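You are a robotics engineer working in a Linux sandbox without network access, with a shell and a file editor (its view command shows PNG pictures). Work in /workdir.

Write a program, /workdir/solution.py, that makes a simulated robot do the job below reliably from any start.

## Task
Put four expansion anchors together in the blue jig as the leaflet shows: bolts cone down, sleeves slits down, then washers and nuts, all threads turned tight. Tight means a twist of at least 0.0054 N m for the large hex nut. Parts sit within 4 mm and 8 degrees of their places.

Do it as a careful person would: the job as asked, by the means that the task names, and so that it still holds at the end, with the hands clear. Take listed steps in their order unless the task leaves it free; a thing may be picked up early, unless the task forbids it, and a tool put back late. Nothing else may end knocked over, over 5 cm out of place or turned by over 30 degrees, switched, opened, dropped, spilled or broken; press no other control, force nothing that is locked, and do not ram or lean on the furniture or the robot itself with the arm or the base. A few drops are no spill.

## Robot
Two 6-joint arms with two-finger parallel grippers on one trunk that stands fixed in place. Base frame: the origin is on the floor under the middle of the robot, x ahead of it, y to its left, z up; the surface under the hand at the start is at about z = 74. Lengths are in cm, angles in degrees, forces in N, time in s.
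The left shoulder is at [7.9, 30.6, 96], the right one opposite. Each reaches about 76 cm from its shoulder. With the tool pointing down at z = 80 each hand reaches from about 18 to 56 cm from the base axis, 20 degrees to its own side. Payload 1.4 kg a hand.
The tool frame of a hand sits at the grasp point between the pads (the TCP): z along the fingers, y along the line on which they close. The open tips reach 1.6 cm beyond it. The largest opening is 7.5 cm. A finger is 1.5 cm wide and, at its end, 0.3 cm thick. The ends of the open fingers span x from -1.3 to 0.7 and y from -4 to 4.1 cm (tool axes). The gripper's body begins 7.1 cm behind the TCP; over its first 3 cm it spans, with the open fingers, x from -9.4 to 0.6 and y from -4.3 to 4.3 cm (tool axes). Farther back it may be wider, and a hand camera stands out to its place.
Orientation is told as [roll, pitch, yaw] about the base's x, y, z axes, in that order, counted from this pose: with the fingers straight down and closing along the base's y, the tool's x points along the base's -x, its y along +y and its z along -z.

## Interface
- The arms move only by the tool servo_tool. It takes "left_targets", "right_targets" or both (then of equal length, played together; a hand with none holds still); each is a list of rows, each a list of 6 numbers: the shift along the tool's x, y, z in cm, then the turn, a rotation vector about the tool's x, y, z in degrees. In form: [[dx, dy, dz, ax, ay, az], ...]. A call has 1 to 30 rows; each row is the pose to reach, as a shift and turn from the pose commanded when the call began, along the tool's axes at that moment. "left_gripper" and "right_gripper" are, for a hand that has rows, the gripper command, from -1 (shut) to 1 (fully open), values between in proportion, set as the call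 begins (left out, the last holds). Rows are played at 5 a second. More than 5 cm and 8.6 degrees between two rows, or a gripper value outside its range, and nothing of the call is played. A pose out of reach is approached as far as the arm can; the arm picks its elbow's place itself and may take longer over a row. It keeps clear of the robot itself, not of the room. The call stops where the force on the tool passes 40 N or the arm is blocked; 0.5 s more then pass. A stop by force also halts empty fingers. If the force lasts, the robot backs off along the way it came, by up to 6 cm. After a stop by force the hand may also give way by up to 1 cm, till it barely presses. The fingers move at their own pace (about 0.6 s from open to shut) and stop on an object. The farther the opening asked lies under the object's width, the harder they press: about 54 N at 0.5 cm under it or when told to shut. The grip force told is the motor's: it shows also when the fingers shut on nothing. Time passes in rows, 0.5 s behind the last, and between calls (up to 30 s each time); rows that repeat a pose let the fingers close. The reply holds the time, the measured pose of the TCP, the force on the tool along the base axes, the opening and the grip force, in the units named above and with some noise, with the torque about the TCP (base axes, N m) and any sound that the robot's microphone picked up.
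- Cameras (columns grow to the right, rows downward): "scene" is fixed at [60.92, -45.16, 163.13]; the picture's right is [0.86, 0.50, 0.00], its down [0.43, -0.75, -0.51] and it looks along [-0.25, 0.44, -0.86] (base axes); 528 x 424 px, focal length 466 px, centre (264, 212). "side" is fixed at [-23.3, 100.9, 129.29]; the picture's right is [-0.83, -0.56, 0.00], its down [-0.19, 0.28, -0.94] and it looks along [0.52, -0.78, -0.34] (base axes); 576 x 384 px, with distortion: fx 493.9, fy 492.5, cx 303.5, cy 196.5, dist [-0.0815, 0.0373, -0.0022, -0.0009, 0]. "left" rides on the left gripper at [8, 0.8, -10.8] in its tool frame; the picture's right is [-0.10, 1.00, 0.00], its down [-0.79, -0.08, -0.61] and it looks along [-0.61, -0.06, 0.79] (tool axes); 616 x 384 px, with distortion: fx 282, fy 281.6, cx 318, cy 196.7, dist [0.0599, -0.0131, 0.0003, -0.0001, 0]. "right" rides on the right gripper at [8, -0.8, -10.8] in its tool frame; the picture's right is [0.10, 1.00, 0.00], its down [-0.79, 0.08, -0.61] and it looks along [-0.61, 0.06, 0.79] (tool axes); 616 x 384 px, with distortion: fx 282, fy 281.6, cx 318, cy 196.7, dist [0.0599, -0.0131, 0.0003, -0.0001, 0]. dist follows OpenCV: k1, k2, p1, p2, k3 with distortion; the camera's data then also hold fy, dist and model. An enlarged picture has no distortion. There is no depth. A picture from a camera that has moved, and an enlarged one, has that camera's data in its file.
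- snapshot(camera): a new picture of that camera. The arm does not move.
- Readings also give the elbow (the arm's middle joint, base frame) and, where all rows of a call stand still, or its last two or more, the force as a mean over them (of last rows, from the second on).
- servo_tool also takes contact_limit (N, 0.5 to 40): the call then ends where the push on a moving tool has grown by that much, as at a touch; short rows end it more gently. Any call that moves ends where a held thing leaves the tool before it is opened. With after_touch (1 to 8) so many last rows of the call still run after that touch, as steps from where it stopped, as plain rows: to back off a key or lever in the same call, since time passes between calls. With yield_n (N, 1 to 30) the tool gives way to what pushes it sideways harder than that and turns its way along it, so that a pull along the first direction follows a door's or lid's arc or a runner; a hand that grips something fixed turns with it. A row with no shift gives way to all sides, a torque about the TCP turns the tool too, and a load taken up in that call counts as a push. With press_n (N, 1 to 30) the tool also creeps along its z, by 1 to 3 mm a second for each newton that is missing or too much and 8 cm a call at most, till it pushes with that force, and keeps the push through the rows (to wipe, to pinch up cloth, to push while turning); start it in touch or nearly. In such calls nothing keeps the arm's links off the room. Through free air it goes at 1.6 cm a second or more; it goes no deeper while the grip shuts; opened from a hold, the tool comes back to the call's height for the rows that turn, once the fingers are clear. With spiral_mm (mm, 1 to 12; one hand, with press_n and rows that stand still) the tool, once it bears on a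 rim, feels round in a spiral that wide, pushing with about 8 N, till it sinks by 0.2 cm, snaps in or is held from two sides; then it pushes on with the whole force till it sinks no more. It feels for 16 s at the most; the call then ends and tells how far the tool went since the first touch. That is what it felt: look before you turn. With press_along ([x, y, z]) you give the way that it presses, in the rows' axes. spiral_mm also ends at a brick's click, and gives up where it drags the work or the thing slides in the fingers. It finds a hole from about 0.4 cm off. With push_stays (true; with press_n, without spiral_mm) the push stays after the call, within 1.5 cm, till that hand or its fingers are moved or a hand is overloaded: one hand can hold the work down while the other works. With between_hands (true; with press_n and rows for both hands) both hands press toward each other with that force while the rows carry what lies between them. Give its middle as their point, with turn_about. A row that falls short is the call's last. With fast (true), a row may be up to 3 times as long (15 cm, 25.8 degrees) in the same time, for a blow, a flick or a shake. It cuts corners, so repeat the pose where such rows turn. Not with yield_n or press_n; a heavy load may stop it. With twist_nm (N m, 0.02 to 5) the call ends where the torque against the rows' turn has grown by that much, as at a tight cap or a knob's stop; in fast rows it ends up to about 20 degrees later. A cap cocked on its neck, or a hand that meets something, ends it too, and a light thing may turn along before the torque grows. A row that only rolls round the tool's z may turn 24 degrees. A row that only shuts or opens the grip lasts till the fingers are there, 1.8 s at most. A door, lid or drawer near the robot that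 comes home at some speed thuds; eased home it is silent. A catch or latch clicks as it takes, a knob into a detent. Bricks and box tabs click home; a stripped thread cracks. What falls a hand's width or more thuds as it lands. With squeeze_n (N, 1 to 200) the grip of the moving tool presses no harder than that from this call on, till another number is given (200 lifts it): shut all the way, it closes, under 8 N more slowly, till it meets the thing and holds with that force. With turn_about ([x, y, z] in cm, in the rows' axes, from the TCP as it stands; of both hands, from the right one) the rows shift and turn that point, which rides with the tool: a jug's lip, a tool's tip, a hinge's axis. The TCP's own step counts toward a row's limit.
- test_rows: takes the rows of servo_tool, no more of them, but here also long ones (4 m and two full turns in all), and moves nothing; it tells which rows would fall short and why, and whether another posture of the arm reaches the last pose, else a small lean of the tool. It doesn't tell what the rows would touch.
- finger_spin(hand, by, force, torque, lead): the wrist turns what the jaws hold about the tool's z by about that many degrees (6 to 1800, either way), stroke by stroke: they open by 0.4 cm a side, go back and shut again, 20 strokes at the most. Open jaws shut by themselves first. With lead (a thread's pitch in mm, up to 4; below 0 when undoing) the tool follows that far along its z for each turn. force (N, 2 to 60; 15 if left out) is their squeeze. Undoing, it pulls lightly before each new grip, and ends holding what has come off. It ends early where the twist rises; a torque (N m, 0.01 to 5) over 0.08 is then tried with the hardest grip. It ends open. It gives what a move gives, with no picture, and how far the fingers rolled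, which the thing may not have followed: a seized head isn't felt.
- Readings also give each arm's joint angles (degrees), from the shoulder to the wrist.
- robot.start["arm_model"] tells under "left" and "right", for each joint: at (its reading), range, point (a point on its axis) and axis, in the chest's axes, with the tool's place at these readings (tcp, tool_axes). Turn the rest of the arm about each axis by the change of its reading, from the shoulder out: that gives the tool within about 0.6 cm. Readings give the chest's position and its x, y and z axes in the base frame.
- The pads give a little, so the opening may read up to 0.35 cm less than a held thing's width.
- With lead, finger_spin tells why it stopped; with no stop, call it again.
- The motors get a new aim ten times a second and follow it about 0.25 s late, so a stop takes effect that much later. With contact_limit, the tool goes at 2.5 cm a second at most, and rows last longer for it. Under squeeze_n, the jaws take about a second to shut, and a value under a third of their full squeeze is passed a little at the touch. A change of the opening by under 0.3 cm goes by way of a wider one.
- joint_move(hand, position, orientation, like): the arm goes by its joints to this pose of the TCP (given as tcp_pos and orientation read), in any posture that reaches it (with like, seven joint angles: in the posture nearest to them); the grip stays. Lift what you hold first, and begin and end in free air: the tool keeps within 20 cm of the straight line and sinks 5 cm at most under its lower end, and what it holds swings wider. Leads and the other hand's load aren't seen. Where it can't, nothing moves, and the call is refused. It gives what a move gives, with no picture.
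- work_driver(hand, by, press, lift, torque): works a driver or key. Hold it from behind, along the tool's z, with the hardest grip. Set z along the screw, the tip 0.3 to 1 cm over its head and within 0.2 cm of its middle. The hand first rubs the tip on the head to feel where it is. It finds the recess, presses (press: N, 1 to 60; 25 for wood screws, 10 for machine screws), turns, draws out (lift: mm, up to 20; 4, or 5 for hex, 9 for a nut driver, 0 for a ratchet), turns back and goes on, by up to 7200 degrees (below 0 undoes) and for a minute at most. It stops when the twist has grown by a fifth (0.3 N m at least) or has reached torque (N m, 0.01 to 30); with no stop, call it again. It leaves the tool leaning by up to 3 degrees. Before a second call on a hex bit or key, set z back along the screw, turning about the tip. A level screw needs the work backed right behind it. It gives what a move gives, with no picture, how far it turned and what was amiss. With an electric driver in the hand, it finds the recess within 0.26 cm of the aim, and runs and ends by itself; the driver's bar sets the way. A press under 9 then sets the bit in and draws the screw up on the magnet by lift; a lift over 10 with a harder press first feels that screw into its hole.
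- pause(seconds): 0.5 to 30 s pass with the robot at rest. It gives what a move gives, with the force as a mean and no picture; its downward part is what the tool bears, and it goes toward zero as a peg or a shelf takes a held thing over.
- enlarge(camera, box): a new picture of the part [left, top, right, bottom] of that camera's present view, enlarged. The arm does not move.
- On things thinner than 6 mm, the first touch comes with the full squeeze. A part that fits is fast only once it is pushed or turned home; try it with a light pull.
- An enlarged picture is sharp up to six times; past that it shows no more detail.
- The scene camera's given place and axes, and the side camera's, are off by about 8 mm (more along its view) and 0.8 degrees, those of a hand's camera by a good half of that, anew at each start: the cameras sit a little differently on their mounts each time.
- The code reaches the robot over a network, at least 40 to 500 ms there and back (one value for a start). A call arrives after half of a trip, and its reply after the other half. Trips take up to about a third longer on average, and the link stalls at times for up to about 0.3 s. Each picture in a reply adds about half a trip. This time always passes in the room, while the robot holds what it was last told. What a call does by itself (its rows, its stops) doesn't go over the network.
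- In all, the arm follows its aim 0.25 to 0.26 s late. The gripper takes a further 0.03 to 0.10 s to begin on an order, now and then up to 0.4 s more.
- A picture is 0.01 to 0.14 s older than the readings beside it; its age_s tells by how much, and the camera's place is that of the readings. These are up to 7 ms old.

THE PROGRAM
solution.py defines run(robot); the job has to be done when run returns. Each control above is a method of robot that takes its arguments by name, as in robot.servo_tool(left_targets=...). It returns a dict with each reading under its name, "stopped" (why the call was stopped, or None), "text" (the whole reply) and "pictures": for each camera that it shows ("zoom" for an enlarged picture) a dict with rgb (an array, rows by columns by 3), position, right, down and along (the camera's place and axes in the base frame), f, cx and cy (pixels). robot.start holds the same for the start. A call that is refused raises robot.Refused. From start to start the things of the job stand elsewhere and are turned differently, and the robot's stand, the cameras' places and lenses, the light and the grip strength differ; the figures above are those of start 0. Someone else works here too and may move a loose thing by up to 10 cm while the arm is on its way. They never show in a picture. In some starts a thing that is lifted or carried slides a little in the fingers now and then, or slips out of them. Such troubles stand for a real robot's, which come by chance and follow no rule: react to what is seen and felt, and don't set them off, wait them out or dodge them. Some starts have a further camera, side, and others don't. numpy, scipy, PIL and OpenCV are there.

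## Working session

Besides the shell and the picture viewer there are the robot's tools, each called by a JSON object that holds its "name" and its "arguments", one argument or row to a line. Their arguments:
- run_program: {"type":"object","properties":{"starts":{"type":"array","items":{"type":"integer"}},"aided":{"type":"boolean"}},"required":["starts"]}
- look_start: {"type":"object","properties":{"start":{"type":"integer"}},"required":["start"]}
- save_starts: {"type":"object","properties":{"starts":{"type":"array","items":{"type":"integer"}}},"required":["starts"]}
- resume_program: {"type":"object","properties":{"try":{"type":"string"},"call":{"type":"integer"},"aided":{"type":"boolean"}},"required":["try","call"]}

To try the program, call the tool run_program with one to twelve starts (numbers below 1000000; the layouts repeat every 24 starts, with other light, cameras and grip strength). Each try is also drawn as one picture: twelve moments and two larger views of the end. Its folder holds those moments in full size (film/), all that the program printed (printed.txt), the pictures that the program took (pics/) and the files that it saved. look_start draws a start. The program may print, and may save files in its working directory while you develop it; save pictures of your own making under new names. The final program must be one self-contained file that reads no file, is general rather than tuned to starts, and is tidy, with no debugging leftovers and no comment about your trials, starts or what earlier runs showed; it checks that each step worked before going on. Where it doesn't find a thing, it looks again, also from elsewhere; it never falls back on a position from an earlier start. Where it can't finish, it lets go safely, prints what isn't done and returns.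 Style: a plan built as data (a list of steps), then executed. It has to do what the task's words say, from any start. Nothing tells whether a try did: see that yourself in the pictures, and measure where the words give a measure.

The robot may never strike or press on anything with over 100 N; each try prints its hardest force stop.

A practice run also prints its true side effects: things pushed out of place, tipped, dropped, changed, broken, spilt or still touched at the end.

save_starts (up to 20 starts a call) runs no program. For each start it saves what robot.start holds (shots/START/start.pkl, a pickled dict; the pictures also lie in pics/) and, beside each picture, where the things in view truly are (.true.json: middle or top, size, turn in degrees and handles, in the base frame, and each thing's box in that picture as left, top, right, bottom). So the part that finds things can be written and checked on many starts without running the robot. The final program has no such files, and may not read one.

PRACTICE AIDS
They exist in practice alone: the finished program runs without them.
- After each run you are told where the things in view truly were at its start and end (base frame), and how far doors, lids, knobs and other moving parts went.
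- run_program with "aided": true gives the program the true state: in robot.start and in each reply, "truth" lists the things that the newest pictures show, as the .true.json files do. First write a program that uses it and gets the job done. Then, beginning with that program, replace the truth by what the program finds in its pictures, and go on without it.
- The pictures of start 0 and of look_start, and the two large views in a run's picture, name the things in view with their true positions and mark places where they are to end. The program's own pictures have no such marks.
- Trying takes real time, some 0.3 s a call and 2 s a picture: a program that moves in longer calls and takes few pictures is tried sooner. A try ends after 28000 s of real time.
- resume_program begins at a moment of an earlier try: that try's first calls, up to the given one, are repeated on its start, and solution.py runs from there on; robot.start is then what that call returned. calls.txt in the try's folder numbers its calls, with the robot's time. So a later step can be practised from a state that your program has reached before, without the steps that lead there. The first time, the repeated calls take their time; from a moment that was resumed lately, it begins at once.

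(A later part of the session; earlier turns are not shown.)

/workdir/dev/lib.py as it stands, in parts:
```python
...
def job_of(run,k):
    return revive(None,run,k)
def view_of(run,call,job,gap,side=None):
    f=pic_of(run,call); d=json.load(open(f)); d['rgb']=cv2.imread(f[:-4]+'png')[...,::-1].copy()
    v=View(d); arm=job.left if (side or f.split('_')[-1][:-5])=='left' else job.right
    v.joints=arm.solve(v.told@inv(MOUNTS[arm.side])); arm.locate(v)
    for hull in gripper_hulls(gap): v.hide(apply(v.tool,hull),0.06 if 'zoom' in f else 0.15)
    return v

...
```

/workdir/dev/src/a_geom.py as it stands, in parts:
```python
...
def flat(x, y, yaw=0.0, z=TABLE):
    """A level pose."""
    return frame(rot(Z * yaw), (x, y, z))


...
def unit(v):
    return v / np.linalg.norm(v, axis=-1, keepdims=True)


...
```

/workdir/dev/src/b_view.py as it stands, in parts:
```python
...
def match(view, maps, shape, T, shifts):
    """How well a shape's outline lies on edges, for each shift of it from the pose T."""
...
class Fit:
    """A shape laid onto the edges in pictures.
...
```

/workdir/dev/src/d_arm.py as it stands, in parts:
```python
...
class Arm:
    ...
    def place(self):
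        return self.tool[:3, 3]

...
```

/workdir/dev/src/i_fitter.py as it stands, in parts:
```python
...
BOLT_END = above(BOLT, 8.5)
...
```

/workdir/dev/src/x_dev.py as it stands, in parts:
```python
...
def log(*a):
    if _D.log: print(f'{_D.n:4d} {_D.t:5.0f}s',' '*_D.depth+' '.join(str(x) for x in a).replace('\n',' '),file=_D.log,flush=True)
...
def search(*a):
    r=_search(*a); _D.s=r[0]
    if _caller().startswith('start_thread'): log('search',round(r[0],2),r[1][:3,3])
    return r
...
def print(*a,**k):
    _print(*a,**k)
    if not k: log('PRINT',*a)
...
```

View /workdir/dev/m.png

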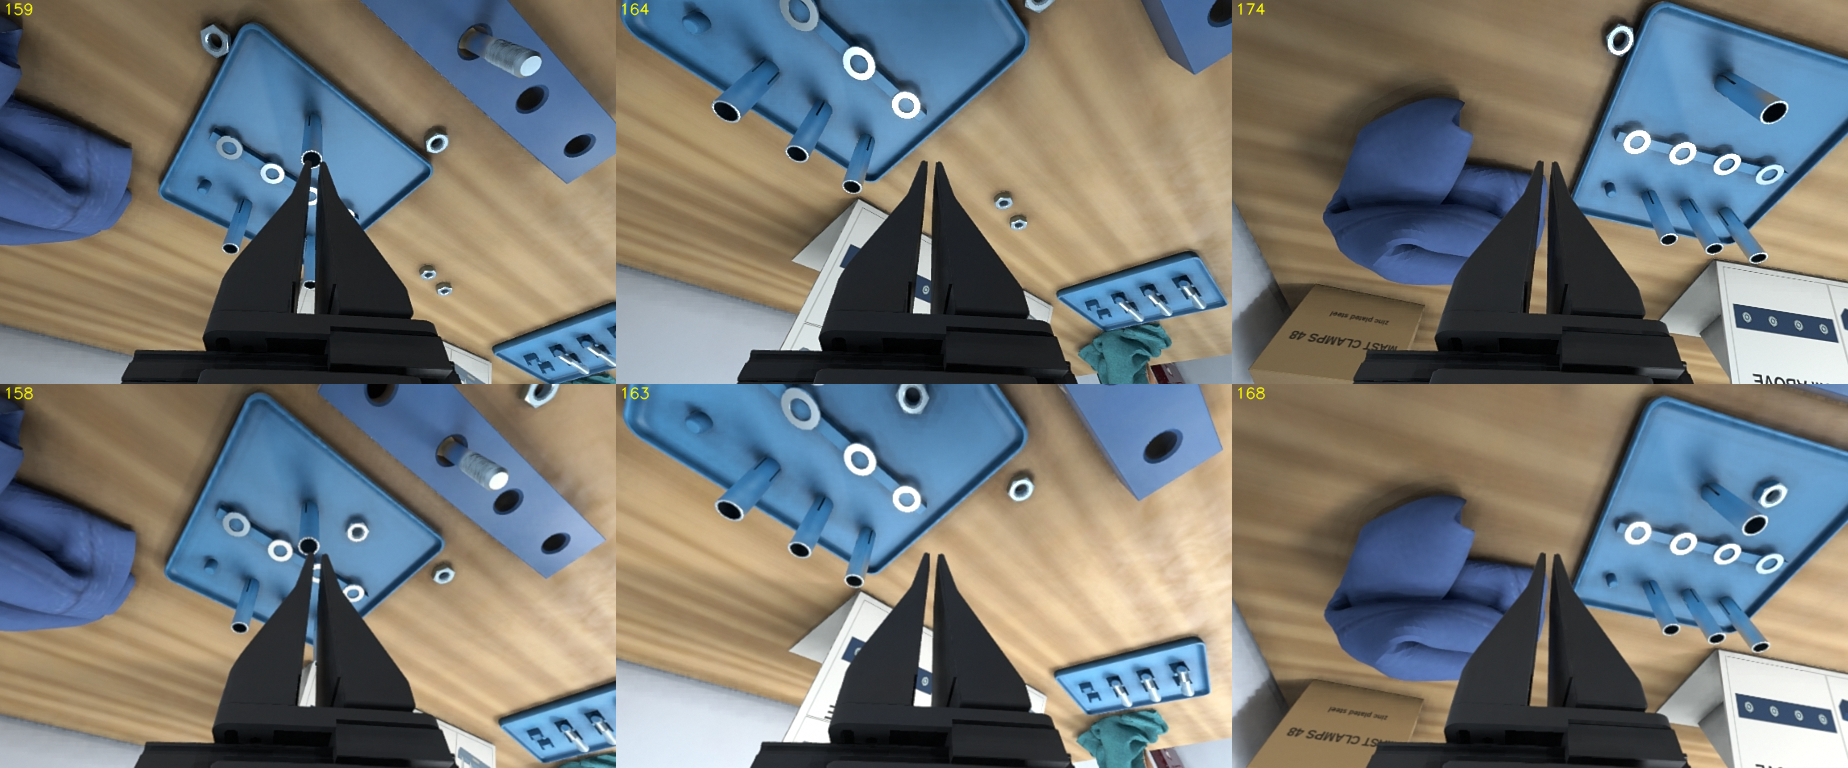

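```bash
cd /workdir; grep -h "PRINT" runs/019*/log.txt runs/020*/log.txt runs/01[678]*/log.txt | sed -E 's/ +/ /g' | cut -c1-130 | head -40; cat > /tmp/a.py <<'E'
exec(open('/workdir/dev/lib.py').read())
import re
for run,ck in(('022_start27',10),('022_start28',10),('023_start5',3),('023_start6',3),('020_start2',10)):
    job=job_of(run,ck); side='left'; out=[]
    for l in open(f'/workdir/runs/{run}/log.txt'):
        m=re.search(r' put (\w+)',l)
        if m: side=m[1]
        m=re.match(r'\s*(\d+).*bolt_end<(aim|seated) (\S+) n(\d+) at \[(.*)\] yaw (\S+)',l)
        if not m or int(m[4])<30: continue
        call=int(m[1]); p=np.array(m[5].split(),float)
        v=view_of(run,call,job,7,side); v.hidden[:]=0
        end=p+9*Z; sight=unit(end-v.eye); zs=[]
        for more in(-.5,.5):
            T=flat(*(p+sight*more)[:2],0,(p+sight*more)[2])
            f=Fit(v,BOLT_END,T,[.05,.05,0,1,1,1],(5,4,3,2,2,2,2)); zs.append(f.place[2])
        out.append((p[2],*zs,f.score,math.degrees(math.acos(-sight[2])),side=='left',m[2]=='aim'))
    out=np.array(out); print(run)
    for s in(0,1):
      for a in(1,0):
        o=out[(out[:,5]==s)&(out[:,6]==a)]
        if len(o): print(' left' if s else ' right','aim' if a else 'seated',len(o),'jig-based',o[:,0].mean().round(2),o[:,0].std().round(2),'own',o[:,1:3].mean(0),o[:,1:3].mean(1).std().round(2),'angle',o[:,4].mean().round(), o[:,1:3].mean(1))
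E
python3 /tmp/a.py
```

```text
 68 151s PRINT fetch jig: the nut is no longer where it was
 116 270s PRINT fit bolt 0: the jig was not seen where it had been
 120 282s PRINT fit bolt 0: the jig was not seen where it had been
 158 346s PRINT fit bolt 0: the bolt did not come to its place
 166 365s PRINT Not done: fit bolt 0, fit bolt 1, fit bolt 2, fit bolt 3, fit sleeve 0, fit sleeve 1, fit sleeve 2, fit sleeve 3, 
 166 365s PRINT calls 166 sim 365 real 587 cpu 64
 157 319s PRINT fit bolt 1: the bolt is no longer where it was
 332 552s PRINT fit bolt 3: the bolt is no longer where it was
 433 681s PRINT fit bolt 3: the bolt is no longer where it was
 440 694s PRINT fit bolt 3: the bolt is no longer where it was
 441 700s PRINT Not done: fit bolt 3, fit sleeve 0, fit sleeve 1, fit sleeve 2, fit sleeve 3, fit washer 0, fit washer 1, fit wash
 441 700s PRINT calls 441 sim 700 real 1247 cpu 198
 75 168s PRINT fetch jig: the nut is no longer where it was
 145 325s PRINT fit bolt 0: the jig was not seen where it had been
 149 337s PRINT fit bolt 0: the jig was not seen where it had been
 184 394s PRINT fit bolt 0: the bolt did not come to its place
 192 408s PRINT Not done: fit bolt 0, fit bolt 1, fit bolt 2, fit bolt 3, fit sleeve 0, fit sleeve 1, fit sleeve 2, fit sleeve 3, 
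 192 408s PRINT calls 192 sim 408 real 678 cpu 90
 342 610s PRINT fit washer 0: the washer does not show in the fingers
 345 613s PRINT fit washer 0: the washer does not show in the fingers
 347 617s PRINT fit washer 0: the washer does not show in the fingers
 349 620s PRINT withdraw: the washer does not show in the fingers
 351 622s PRINT withdraw: the washer does not show in the fingers
 353 625s PRINT withdraw: the washer does not show in the fingers
 353 625s PRINT Not done: fit washer 0, fit washer 1, fit washer 2, fit washer 3, fit nut 0, tighten 0, fit nut 1, tighten 1, fit 
 353 625s PRINT calls 353 sim 625 real 889 cpu 101
 488 854s PRINT fit washer 3: the washer does not sit in its place
 614 1288s PRINT tighten 1: the nut does not show on its anchor
 625 1319s PRINT tighten 1: the nut does not show on its anchor
 666 1634s PRINT fit nut 2: the nut is no longer where it was
 708 1765s PRINT tighten 2: the nut does not show on its anchor
 785 2166s PRINT tighten 3: the nut does not show on its anchor
 854 2440s PRINT tighten 3: the nut did not come down
 859 2451s PRINT tighten 3: the nut does not show on its anchor
 861 2461s PRINT Not done: tighten 3, return jig, inspect
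 861 2461s PRINT calls 861 sim 2461 real 4535 cpu 209
 72 152s PRINT fetch jig: the fingers shut to 2.09 cm on the nut
 83 169s PRINT fetch jig: the fingers shut to 2.09 cm on the nut
 93 206s PRINT fetch jig: the nut did not keep its place
 103 244s PRINT fetch jig: the nut did not keep its place
022_start27
 right aim 10 jig-based 74.69 0.09 own [74.53 74.48] 0.09 angle 36.0 [74.46 74.46 74.51 74.62 74.38 74.47 74.39 74.51 74.57 74.67]
 right seated 8 jig-based 74.69 0.1 own [74.68 74.55] 0.11 angle 40.0 [74.59 74.63 74.66 74.8  74.62 74.65 74.38 74.59]
 left aim 3 jig-based 74.77 0.04 own [74.64 74.59] 0.02 angle 43.0 [74.6  74.6  74.64]
 left seated 4 jig-based 74.51 0.1 own [75.19 74.12] 0.37 angle 14.0 [74.98 74.86 74.77 74.03]
022_start28
 right aim 13 jig-based 74.67 0.06 own [74.57 74.48] 0.08 angle 30.0 [74.49 74.47 74.48 74.56 74.41 74.47 74.49 74.47 74.5  74.52 74.61 74.62 74.7 ]
 right seated 8 jig-based 74.66 0.06 own [74.78 74.55] 0.23 angle 41.0 [74.65 74.67 74.73 74.77 74.41 74.48 74.47 75.17]
 left aim 1 jig-based 74.78 0.0 own [74.64 74.6 ] 0.0 angle 36.0 [74.62]
 left seated 4 jig-based 74.72 0.01 own [74.71 74.48] 0.46 angle 12.0 [74.32 74.33 74.36 75.39]
023_start5
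 right aim 4 jig-based 74.68 0.09 own [74.59 74.47] 0.06 angle 31.0 [74.54 74.51 74.45 74.62]
 right seated 3 jig-based 74.68 0.04 own [74.54 74.49] 0.1 angle 32.0 [74.41 74.65 74.48]
023_start6
 right aim 4 jig-based 74.68 0.1 own [74.61 74.54] 0.08 angle 33.0 [74.66 74.57 74.63 74.45]
 right seated 3 jig-based 74.69 0.11 own [75.07 74.84] 0.45 angle 32.0 [75.58 74.74 74.54]
020_start2
 right aim 20 jig-based 74.73 0.06 own [74.63 74.5 ] 0.08 angle 35.0 [74.53 74.56 74.51 74.56 74.57 74.59 74.54 74.62 74.64 74.62 74.7  74.48 74.45 74.54 74.48 74.57 74.55 74.82 74.5  74.45]
 right seated 9 jig-based 74.71 0.07 own [74.63 74.57] 0.14 angle 43.0 [74.61 74.63 74.74 74.79 74.41 74.46 74.5  74.81 74.45]
 left aim 2 jig-based 74.7 0.03 own [74.68 74.45] 0.1 angle 27.0 [74.47 74.66]
 left seated 4 jig-based 74.7 0.09 own [75.08 74.22] 0.41 angle 11.0 [75.12 74.25 75.01 74.22]
```

```bash
cd /workdir; ls; ls dev dev/src; wc -l dev/src/*; cat dev/build.sh; ls runs | tail -8
```

```text
__pycache__
dev
pics
runs
shots
solution.py
start0
dev:
base.py
bolts.pkl
build.sh
cal0.pkl
ed.py
exp1.py
exp2.py
exp3.py
exp4.py
exp5.py
exp6.py
exp7.py
exp8.py
exp9.py
fing.py
fing2.py
fits.py
full3.py
lg.sh
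lib.py
list.py
m.png
m1.png
mont.py
part.py
res.sh
scenes0.png
scenes1.png
show.py
src
surv.pkl
t1.py
t10.py
t11.py
t12.py
t13.py
t14.py
t15.py
t16.py
t17.py
t18.py
t19.py
t2.py
t20.py
t21.py
t22.py
t23.py
t24.py
t25.py
t26.py
t3.py
t4.py
t5.py
t6.py
t7.py
t8.py
t9.py
v0.py

dev/src:
a_geom.py
b_view.py
c_shapes.py
d_arm.py
e_find.py
f_bench.py
g_plan.py
h_scout.py
i_fitter.py
j_run.py
x_dev.py
   126 dev/src/a_geom.py
   216 dev/src/b_view.py
   160 dev/src/c_shapes.py
   293 dev/src/d_arm.py
   190 dev/src/e_find.py
   174 dev/src/f_bench.py
   197 dev/src/g_plan.py
   263 dev/src/h_scout.py
   493 dev/src/i_fitter.py
    31 dev/src/j_run.py
   113 dev/src/x_dev.py
  2256 total
#!/bin/bash
cd /workdir/dev; cat src/[a-w]_*.py src/x_dev.py $1 > ../solution.py; python3 -m py_compile ../solution.py
019_start2
020_start1
020_start2
021_start2
022_start27
022_start28
023_start5
023_start6
```

```bash
cd /workdir; cat dev/src/a_geom.py dev/src/b_view.py dev/src/c_shapes.py
```

```text
import copy
import functools
import itertools
import math
from dataclasses import dataclass

import cv2
import numpy as np
from scipy import ndimage as ndi
from scipy.optimize import least_squares
from scipy.spatial.transform import Rotation

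# ---------------------------------------------------------------- sizes (cm)

TABLE = 74.0
JIG_LENGTH, JIG_WIDTH, JIG_HEIGHT = 26.0, 5.0, 3.4
JIG_TOP = TABLE + JIG_HEIGHT
HOLES = (-9.9, -3.3, 3.3, 9.9)
NUT_FLATS, NUT_HEIGHT = 1.9, 1.0
NUT_HOLD = 30.0                 # the hand's heading from the nut's x at which the pads lie firmly
PITCH = 0.175
TRAY_HALF = {"bolt tray": (10.05, 10.15), "sleeve tray": (10.0, 10.57)}
TRAY_FLOOR, TRAY_RIM = 0.4, 1.0
LEAFLET_HALF = 21.0
TIP = 1.6                       # the finger tips lie this far beyond the TCP
FULL_GAP = 7.5
UNSEEN = 0.15                   # the match granted to an edge that is out of view

X, Y, Z = np.eye(3)
DOWN = np.diag([-1.0, 1.0, -1.0])


class Trouble(Exception):
    """A step did not work."""


# ------------------------------------------------------------------ geometry

def rot(v):
    """Rotation matrix of a rotation vector in degrees."""
    return cv2.Rodrigues(np.radians(np.asarray(v, float)))[0]


def unrot(R):
    return Rotation.from_matrix(R).as_rotvec(degrees=True)


def frame(R=None, p=(0, 0, 0)):
    T = np.eye(4)
    T[:3, 3] = p
    if R is not None:
        T[:3, :3] = R
    return T


def inv(T):
    return frame(T[:3, :3].T, -T[:3, :3].T @ T[:3, 3])


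def apply(T, points):
    return np.asarray(points, float) @ T[:3, :3].T + T[:3, 3]


def shifted(T, d):
    return frame(T[:3, :3], T[:3, 3] + d)


def flat(x, y, yaw=0.0, z=TABLE):
    """A level pose."""
    return frame(rot(Z * yaw), (x, y, z))


def yaw_of(T):
    return bearing(T[:3, 0])


def turned(T, point, turn):
    """The pose T, turned by a rotation vector about a point."""
    R = rot(turn)
    return frame(R, point - R @ point) @ T


def nudge(x):
    """Pose of six numbers: a rotation vector, then a shift."""
    return frame(rot(x[:3]), x[3:6])


def unnudge(T):
    return np.r_[unrot(T[:3, :3]), T[:3, 3]]


def norm(v):
    return float(np.linalg.norm(v))


def unit(v):
    return v / np.linalg.norm(v, axis=-1, keepdims=True)


def bearing(v):
    return math.degrees(math.atan2(v[1], v[0]))


def level(degrees):
    """Horizontal unit vector with that bearing."""
    return rot(Z * degrees) @ X


def wrap(angle, period=360.0):
    return (angle + period / 2) % period - period / 2


def attitude(heading, lean=0.0):
    """Tool axes: the camera faces `heading`, the fingers lean that way from straight down."""
    return rot(Z * heading) @ rot(-Y * lean) @ DOWN


def between(A, B, share):
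    turn = unrot(A[:3, :3].T @ B[:3, :3])
    return frame(A[:3, :3] @ rot(turn * share), A[:3, 3] + (B[:3, 3] - A[:3, 3]) * share)


def apart(A, B):
    """Distance and angle between two poses."""
    return norm(A[:3, 3] - B[:3, 3]), norm(unrot(A[:3, :3].T @ B[:3, :3]))



# ------------------------------------------------------------------ pictures

class View:
    """A picture without distortion, the pose of its camera, and a mask of what is hidden."""

    def __init__(self, picture):
        self.rgb = np.asarray(picture["rgb"])
        axes = np.array([picture["right"], picture["down"], picture["along"]], float).T
        self.pose = self.told = frame(Rotation.from_matrix(axes).as_matrix(), picture["position"])
        self.focal = np.array([picture["f"], picture.get("fy", picture["f"])], float)
        self.centre = np.array([picture["cx"], picture["cy"]], float) - 0.5
        self.size = np.array(self.rgb.shape[1::-1])
        self.hidden = np.zeros(self.rgb.shape[:2], np.uint8)
        if np.any(picture.get("dist", 0)):
            K = np.vstack([np.c_[np.diag(self.focal), self.centre], Z])
            source, _ = cv2.initUndistortRectifyMap(K, np.array(picture["dist"], float), None, K,
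                                                    self.size.tolist(), cv2.CV_32FC2)
            self.rgb = cv2.remap(self.rgb, source, None, cv2.INTER_CUBIC, borderMode=cv2.BORDER_REPLICATE)
            self.hidden[((source < 2) | (source > self.size - 3)).any(-1)] = 1
        self.image = cv2.GaussianBlur(self.rgb.astype(np.float32), (0, 0), 0.8)

    @property
    def eye(self):
        return self.pose[:3, 3]

    def project(self, points):
        local = apply(inv(self.pose), points)
        return local[..., :2] / np.maximum(local[..., 2:], 0.5) * self.focal + self.centre

    def ray(self, pixels):
        xy = (np.asarray(pixels, float) - self.centre) / self.focal
        return unit(np.concatenate([xy, np.ones_like(xy[..., :1])], -1)) @ self.pose[:3, :3].T

    def on_level(self, pixels, z):
        ray = self.ray(pixels)
        return self.eye + ray * (z - self.eye[2]) / np.minimum(ray[..., 2:], -1e-3)

    def scale(self, point):
        """Pixels per cm at a point."""
        return self.focal[0] / max(apply(inv(self.pose), point)[2], 1.0)

    def sample(self, pixels, image=None):
        """Interpolated values at a two-dimensional array of pixels."""
        image = self.image if image is None else image
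        return cv2.remap(image, pixels.astype(np.float32), None, cv2.INTER_LINEAR,
                         borderMode=cv2.BORDER_REPLICATE)

    def shows(self, pixels, margin=3):
        inside = ((pixels >= margin) & (pixels < self.size - margin)).all(-1)
        at = np.clip(pixels, 0, self.size - 1).astype(int)
        return inside & (self.hidden[at[..., 1], at[..., 0]] == 0)

    def hide(self, points, margin=0.0):
        """Masks the convex hull of some points, grown by a margin in cm."""
        hull = cv2.convexHull(np.clip(self.project(points), -9000, 9000).astype(np.int32))
        cv2.fillConvexPoly(self.hidden, hull, 1)
        grow = int(2 * margin * min(self.scale(np.mean(points, 0)), self.focal[0] / 5))
        if grow:
            cv2.polylines(self.hidden, [hull], True, 1, grow)

    def without(self, hulls, margin):
        """A copy of the picture with some more things masked."""
        other = copy.copy(self)
        other.hidden = self.hidden.copy()
        for hull in hulls:
            other.hide(hull, margin)
        return other

    def tint(self):
        """For each pixel, how much bluer than red and how green it is, whatever the light."""
        red, green, blue = np.moveaxis(np.log(self.image + 8), -1, 0)
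        return np.dstack([blue - red, green - (red + blue) / 2])

    def blueness(self):
        """A copy of the picture in which only the outlines of blue things show."""
        other = copy.copy(self)
        other.image = np.repeat(np.clip(self.tint()[..., :1], -0.2, 0.55) * 80, 3, -1)
        return other

    def edge_maps(self, blur):
        """How much each pixel looks like an edge, for twelve directions of the edge's normal."""
        image = cv2.GaussianBlur(self.image, (0, 0), 0.5 * blur)
        dx, dy = (cv2.Sobel(image, cv2.CV_32F, *order) * math.sqrt(blur) / 8 for order in ((1, 0), (0, 1)))
        xx, xy, yy = (dx * dx).sum(-1), (dx * dy).sum(-1), (dy * dy).sum(-1)
        maps = []
        for angle in np.arange(12) * np.pi / 12:
            c, s = math.cos(angle), math.sin(angle)
            across = np.maximum(c * c * xx + 2 * c * s * xy + s * s * yy, 0)
            along, across = np.sqrt(np.maximum(xx + yy - across, 0)), np.sqrt(across)
            edge = np.maximum(across - 1.5 * along, 0) / (across + 5)
            edge[self.hidden > 0] = UNSEEN
            edge[[0, -1]] = edge[:, [0, -1]] = UNSEEN
            maps.append(cv2.GaussianBlur(edge, (0, 0), 0.5 * blur))
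        return np.array(maps)


def segment(a, b, count):
    """Points on a straight edge, each with the edge's direction."""
    a, b = np.array(a, float), np.array(b, float)
    share = (np.arange(count)[:, None] + 0.5) / count
    return np.hstack([a + (b - a) * share, np.tile(unit(b - a), (count, 1))])


def ring(radius, z, count, x=0.0):
    angle = np.arange(count) * 2 * np.pi / count
    c, s, o = np.cos(angle), np.sin(angle), np.zeros(count)
    return np.stack([x + radius * c, radius * s, z + o, -s, c, o], 1)


def outline(view, shape, T, everywhere=False):
    """The visible edge points of a shape at pose T: own coordinates, pixels and normals."""
    edges = shape(apply(inv(T), view.eye))
    points = edges[:, :3]
    pixels = view.project(apply(T, points))
    along = view.project(apply(T, points + 0.01 * edges[:, 3:])) - pixels
    normals = unit(along[:, ::-1] * [1, -1] + 1e-9)
    seen = view.shows(pixels) | everywhere
    return points[seen], pixels[seen], normals[seen]


def grid(step, *reaches):
    """Shifts at that spacing along some vectors, either way and as far as each is long."""
    shifts = np.zeros((1, 3))
    for reach in reaches:
        count = round(norm(reach) / step)
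        shifts = (shifts[:, None] + np.linspace(-1, 1, 2 * count + 1)[:, None] * reach).reshape(-1, 3)
    return shifts


def match(view, maps, shape, T, shifts):
    """How well a shape's outline lies on edges, for each shift of it from the pose T."""
    points, _, normals = outline(view, shape, T, everywhere=True)
    bins = np.round(np.arctan2(normals[:, 1], normals[:, 0]) / np.pi * 12).astype(np.int32) % 12
    local = apply(inv(view.pose) @ T, points).astype(np.float32).T
    moves = (shifts @ view.pose[:3, :3]).astype(np.float32).T[:, :, None]
    depth = np.maximum(local[2] + moves[2], 1.0)
    column, row = (np.clip((local[k] + moves[k]) / depth * float(view.focal[k]) + float(view.centre[k] + 0.5),
                           0, view.size[k] - 1).astype(np.int32) for k in (0, 1))
    return maps[bins, row, column].mean(1)


def search(view, shape, poses, step, *reaches):
    """The best match among some poses, each shifted over a grid: its score and pose."""
    maps = view.edge_maps(max(1.0, step * view.scale(poses[0][:3, 3])))
    shifts, best = grid(step, *reaches), (-1.0, None)
    distrust = 0.02 * (shifts ** 2).sum(1) / max(map(norm, reaches)) ** 2
    for T in poses:
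        scores = match(view, maps, shape, T, shifts) - distrust
        if scores.max() > best[0]:
            best = float(scores.max()), shifted(T, shifts[scores.argmax()])
    return best


def nearest_edges(view, pixels, normals, reach):
    """Offset along each normal to the best colour edge, and that edge's strength."""
    steps = np.arange(-reach - 1, reach + 1.01, 0.5)
    colours = view.sample(pixels[:, None] + normals[:, None] * steps[:, None])
    slope = np.linalg.norm(colours[:, 2:] - colours[:, :-2], axis=-1)
    steps = steps[2:-2]
    before, here, after = slope[:, :-2], slope[:, 1:-1], slope[:, 2:]
    peak = (here >= before) & (here >= after)
    best = np.argmax(peak * np.sqrt(here) * (1 - 0.6 * (steps / reach) ** 2), 1)
    row = np.arange(len(pixels))
    a, b, c = before[row, best], here[row, best], after[row, best]
    fine = np.clip(0.5 * (a - c) / np.minimum(a - 2 * b + c, -1e-6), -0.5, 0.5)
    return steps[best] + 0.5 * fine, b * peak[row, best]


class Fit:
    """A shape laid onto the edges in pictures.

    `spread` is the doubt in the guess: three turns, then three shifts, in the shape's own
    axes, or a root of their covariance. `score` is the share of the outline that lies on an
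    edge, `count` the number of outline points in view.
    """

    def __init__(self, views, shape, guess, spread, reaches=(5, 4, 3, 2, 2), start=None):
        views = views if isinstance(views, list) else [views]
        root = np.diag(spread) if np.ndim(spread) == 1 else np.asarray(spread)
        self.pose, self.score, self.count = guess if start is None else start, 0.0, 0
        self.covariance = root @ root.T
        weights = np.linalg.pinv(root) @ unnudge(inv(guess) @ self.pose)
        self.pose = guess @ nudge(root @ weights)
        for reach in reaches:
            rows, misses, strengths = [], [], []
            for view in views:
                points, pixels, normals = outline(view, shape, self.pose)
                if len(points) < 4:
                    continue
                grain = max(1.0, view.scale(apply(self.pose, points.mean(0))) / 35)
                offsets, strength = nearest_edges(view, pixels, normals, reach * grain)
                moved = [view.project(apply(guess @ nudge(root @ (weights + 0.01 * e)), points))
                         for e in np.eye(len(weights))]
                rows.append(np.stack([((m - pixels) * normals).sum(1) for m in moved], 1) / 0.01 / grain)
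                misses.append(offsets / grain)
                strengths.append(strength)
            if not rows:
                return
            J, miss, strength = np.vstack(rows), np.concatenate(misses), np.concatenate(strengths)
            trust = np.clip((strength - 1.5) / 6, 0, 1)
            step = np.zeros(len(weights))
            for width in reach * np.array([1.0, 0.5, 0.3, 0.2, 0.2]):
                w = trust / (1 + ((miss - J @ step) / width) ** 2) ** 2
                normal = J.T @ (J * w[:, None]) + np.eye(len(weights))
                step = np.linalg.solve(normal, J.T @ (w * miss) - weights)
            weights = weights + step
            self.pose = guess @ nudge(root @ weights)
            self.covariance = root @ np.linalg.inv(normal) @ root.T
            self.score = float(np.mean((abs(miss - J @ step) < 0.9) & (strength > 3)))
            self.count = len(miss)

    @property
    def place(self):
        return self.pose[:3, 3]

# -------------------------------------------------------------------- shapes
# A shape maps the eye's place in its own axes to the edges that show from there.

def finger_shape(gap):
    def shape(eye):
        edges = []
        for side in (-1, 1):
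            def at(x, out, z):
                return x, side * (gap / 2 + out), z
            edges += [segment(at(0.48, 0.08, 1.625), at(0.48, 0.16, 1.625), 3),
                      segment(at(0.48, 0.35, 1.35), at(0.48, 0.783, -1.06), 20)[:-1],
                      segment(at(0.48, 0.783, -1.06), at(0.48, 2.047, -4.06), 20)[1:]]
            if side * eye[1] < gap / 2 - 0.3:
                edges += [segment(at(0.18, 0.006, TIP), at(-0.75, 0.006, TIP), 8)[:-1],
                          segment(at(-0.75, 0.006, TIP), at(-3.26, 0.082, -1.4), 20)[1:]]
        return np.vstack(edges)
    return shape


def gripper_hulls(gap):
    """Convex pieces of the gripper, in tool axes."""
    cuts = ((1.63, -0.75, 0.3), (-1.06, -3.0, 0.78), (-7.1, -8.0, 3.35))
    hulls = [list(itertools.product((-9.4, 0.7), (-7.5, 7.5), (-6.0, -9.0)))]
    for side in (-1, 1):
        for pair in (cuts[:2], cuts[1:]):
            hulls.append([(x, side * (gap / 2 + out), z) for z, far, thick in pair
                          for x in (0.48, far) for out in (0, thick)])
    return [np.array(hull) for hull in hulls]


def jig_shape(empty=range(4)):
    """The jig, from the middle of its top, with the holes that are empty."""
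    a, b, h = JIG_LENGTH / 2, JIG_WIDTH / 2, -JIG_HEIGHT

    def shape(eye):
        edges = []
        for s in (-1, 1):
            edges += [segment((-a, s * b, 0), (a, s * b, 0), 60),
                      segment((s * a, -b, 0), (s * a, b, 0), 16)]
            if s * eye[1] > b + 2:
                edges.append(segment((-a, s * b, h), (a, s * b, h), 30))
            if s * eye[0] > a + 2:
                edges.append(segment((s * a, -b, h), (s * a, b, h), 8))
            for t in (-1, 1):
                if (t * eye[0] > a) != (s * eye[1] > b):
                    edges.append(segment((t * a, s * b, 0), (t * a, s * b, h), 8))
        for k in empty:
            rim = ring(0.88, -0.2, 24, HOLES[k])
            sight = eye - rim[:, :3]
            outward = (rim[:, :3] - (HOLES[k], 0, -0.2)) / 0.88
            edges.append(rim[(sight * outward).sum(1) < 0.8 * sight[:, 2]])
        return np.vstack(edges)
    return shape


def tray_shape(name):
    """A tray's silhouette, from the middle of its underside."""
    a, b = TRAY_HALF[name]

    def shape(eye):
        edges = []
        for s in (-1, 1):
            z = 0 if s * eye[0] > a else TRAY_RIM
            edges.append(segment((s * a, 1.3 - b, z), (s * a, b - 1.3, z), 40))
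            z = 0 if s * eye[1] > b else TRAY_RIM
            edges.append(segment((1.3 - a, s * b, z), (a - 1.3, s * b, z), 40))
        return np.vstack(edges)
    return shape


def lathe(profile, rings, density=6):
    """A turned part. `profile` is its closed section as (radius, height), counter-clockwise;
    `rings` are the corners of it that show as lines."""
    profile = np.array(profile, float)
    section = np.zeros((2400, 300), np.uint8)
    cv2.fillPoly(section, [np.round(profile * 200 + [0, 200]).astype(np.int32)], 1)
    section[:, 0] = section[:, 1]
    section = cv2.erode(section, np.ones((3, 3), np.uint8))
    lines = np.vstack([ring(r, z, int(5 * density)) for r, z in rings])
    steps = np.geomspace(0.03, 10, 45)[:, None, None]

    def shape(eye):
        edges, away, side = [lines], math.hypot(*eye[:2]), math.atan2(eye[1], eye[0])
        for (r0, z0), (r1, z1) in zip(profile, profile[1:]):
            facing = (r0 + (r1 - r0) / max(z1 - z0, 1e-6) * (eye[2] - z0)) / away
            if z1 - z0 > 0.2 and abs(facing) < 1:
                for angle in (side - math.acos(facing), side + math.acos(facing)):
                    c, s = math.cos(angle), math.sin(angle)
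                    seen = (z1 - z0) * away / norm(eye - (0, 0, z0))
                    edges.append(segment((r0 * c, r0 * s, z0), (r1 * c, r1 * s, z1),
                                         math.ceil(density * seen)))
        edges = np.vstack(edges)
        way = edges[:, :3] + steps * unit(eye - edges[:, :3])
        rows = np.clip(way[..., 2] * 200 + 200.5, 0, 2399).astype(int)
        columns = np.clip(np.hypot(way[..., 0], way[..., 1]) * 200 + 0.5, 0, 299).astype(int)
        return edges[~section[rows, columns].any(0)]
    return shape


BOLT = lathe([(0, 0), (0.78, 0), (0.78, 0.12), (0.545, 2.0), (0.545, 5.45), (0.575, 5.46), (0.58, 8.6),
              (0.6, 8.7), (0.45, 9), (0, 9)], [(0.78, 0), (0.575, 5.46), (0.45, 9)])
SLEEVE = lathe([(0.65, 0), (0.8, 0), (0.8, 6.6), (0.65, 6.6)], [(0.8, 0), (0.8, 6.6), (0.65, 6.6)])
WASHER = lathe([(0.65, 0), (1.2, 0), (1.2, 0.25), (0.65, 0.25)], [(1.2, 0), (1.2, 0.25), (0.65, 0.25)])
BEVEL = [(0.655, 0), (1.2, 0), (1.2, 0.2), (1.15, 0.25), (0.69, 0.25), (0.655, 0.215)]
BEVELLED_WASHER = lathe(BEVEL, BEVEL)       # the washer with its other face up


def nut_shape(eye):
    """The nut, from the middle of its underside, with two flats facing along y."""
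    turns = np.arange(6) * 60.0
    corners = np.array([level(turn) for turn in turns]) * NUT_FLATS / math.sqrt(3)
    faces = [eye @ level(turn + 30) > NUT_FLATS / 2 for turn in turns]
    top = Z * NUT_HEIGHT
    edges = [ring(0.91, NUT_HEIGHT, 30), ring(0.645, NUT_HEIGHT, 18), ring(0.525, NUT_HEIGHT - 0.08, 18)]
    for k in range(6):
        a, b = corners[k], corners[(k + 1) % 6]
        for corner in (a, b):
            edges.append(segment(corner + top - 0.1 * Z, (a + b) / 2 + top - 0.01 * Z, 4))
            if faces[k]:
                edges.append(segment(corner + 0.1 * Z, (a + b) / 2 + 0.01 * Z, 3))
        if faces[k] != faces[k - 1]:
            edges.append(segment(a + 0.1 * Z, a + top - 0.1 * Z, 3))
    return np.vstack(edges)


def above(shape, z):
    """The part of a shape that lies above a height."""
    def part(eye):
        edges = shape(eye)
        return edges[edges[:, 2] > z]
    return part


def drum(radius, bottom, top):
    """Points that enclose a cylinder."""
    return np.vstack([ring(radius * 1.04, z, 12)[:, :3] for z in (bottom, top)])


def box_corners(a, b, bottom, top):
    return np.array(list(itertools.product((-a, a), (-b, b), (bottom, top))))


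@dataclass
class Kind:
    """A kind of part. Its origin is the middle of the end that goes down."""
    shape: object
    length: float
    radius: float
    width: float        # where the fingers hold it
    seat: float         # height of its origin over the jig's top, once fitted
    hover: float        # height at which it is aimed at its place
    squeeze: float


KINDS = {"bolt": Kind(BOLT, 9.0, 0.78, 1.1, -2.6, 1.5, 200),
         "sleeve": Kind(SLEEVE, 6.6, 0.8, 1.6, -1.43, 2.0, 200),
         "washer": Kind(WASHER, 0.25, 1.2, 2.4, 5.17, 3.0, 40),
         "nut": Kind(nut_shape, NUT_HEIGHT, 1.1, NUT_FLATS, 5.42, 3.0, 200)}
BOLT_TIP = KINDS["bolt"].seat + KINDS["bolt"].length
```

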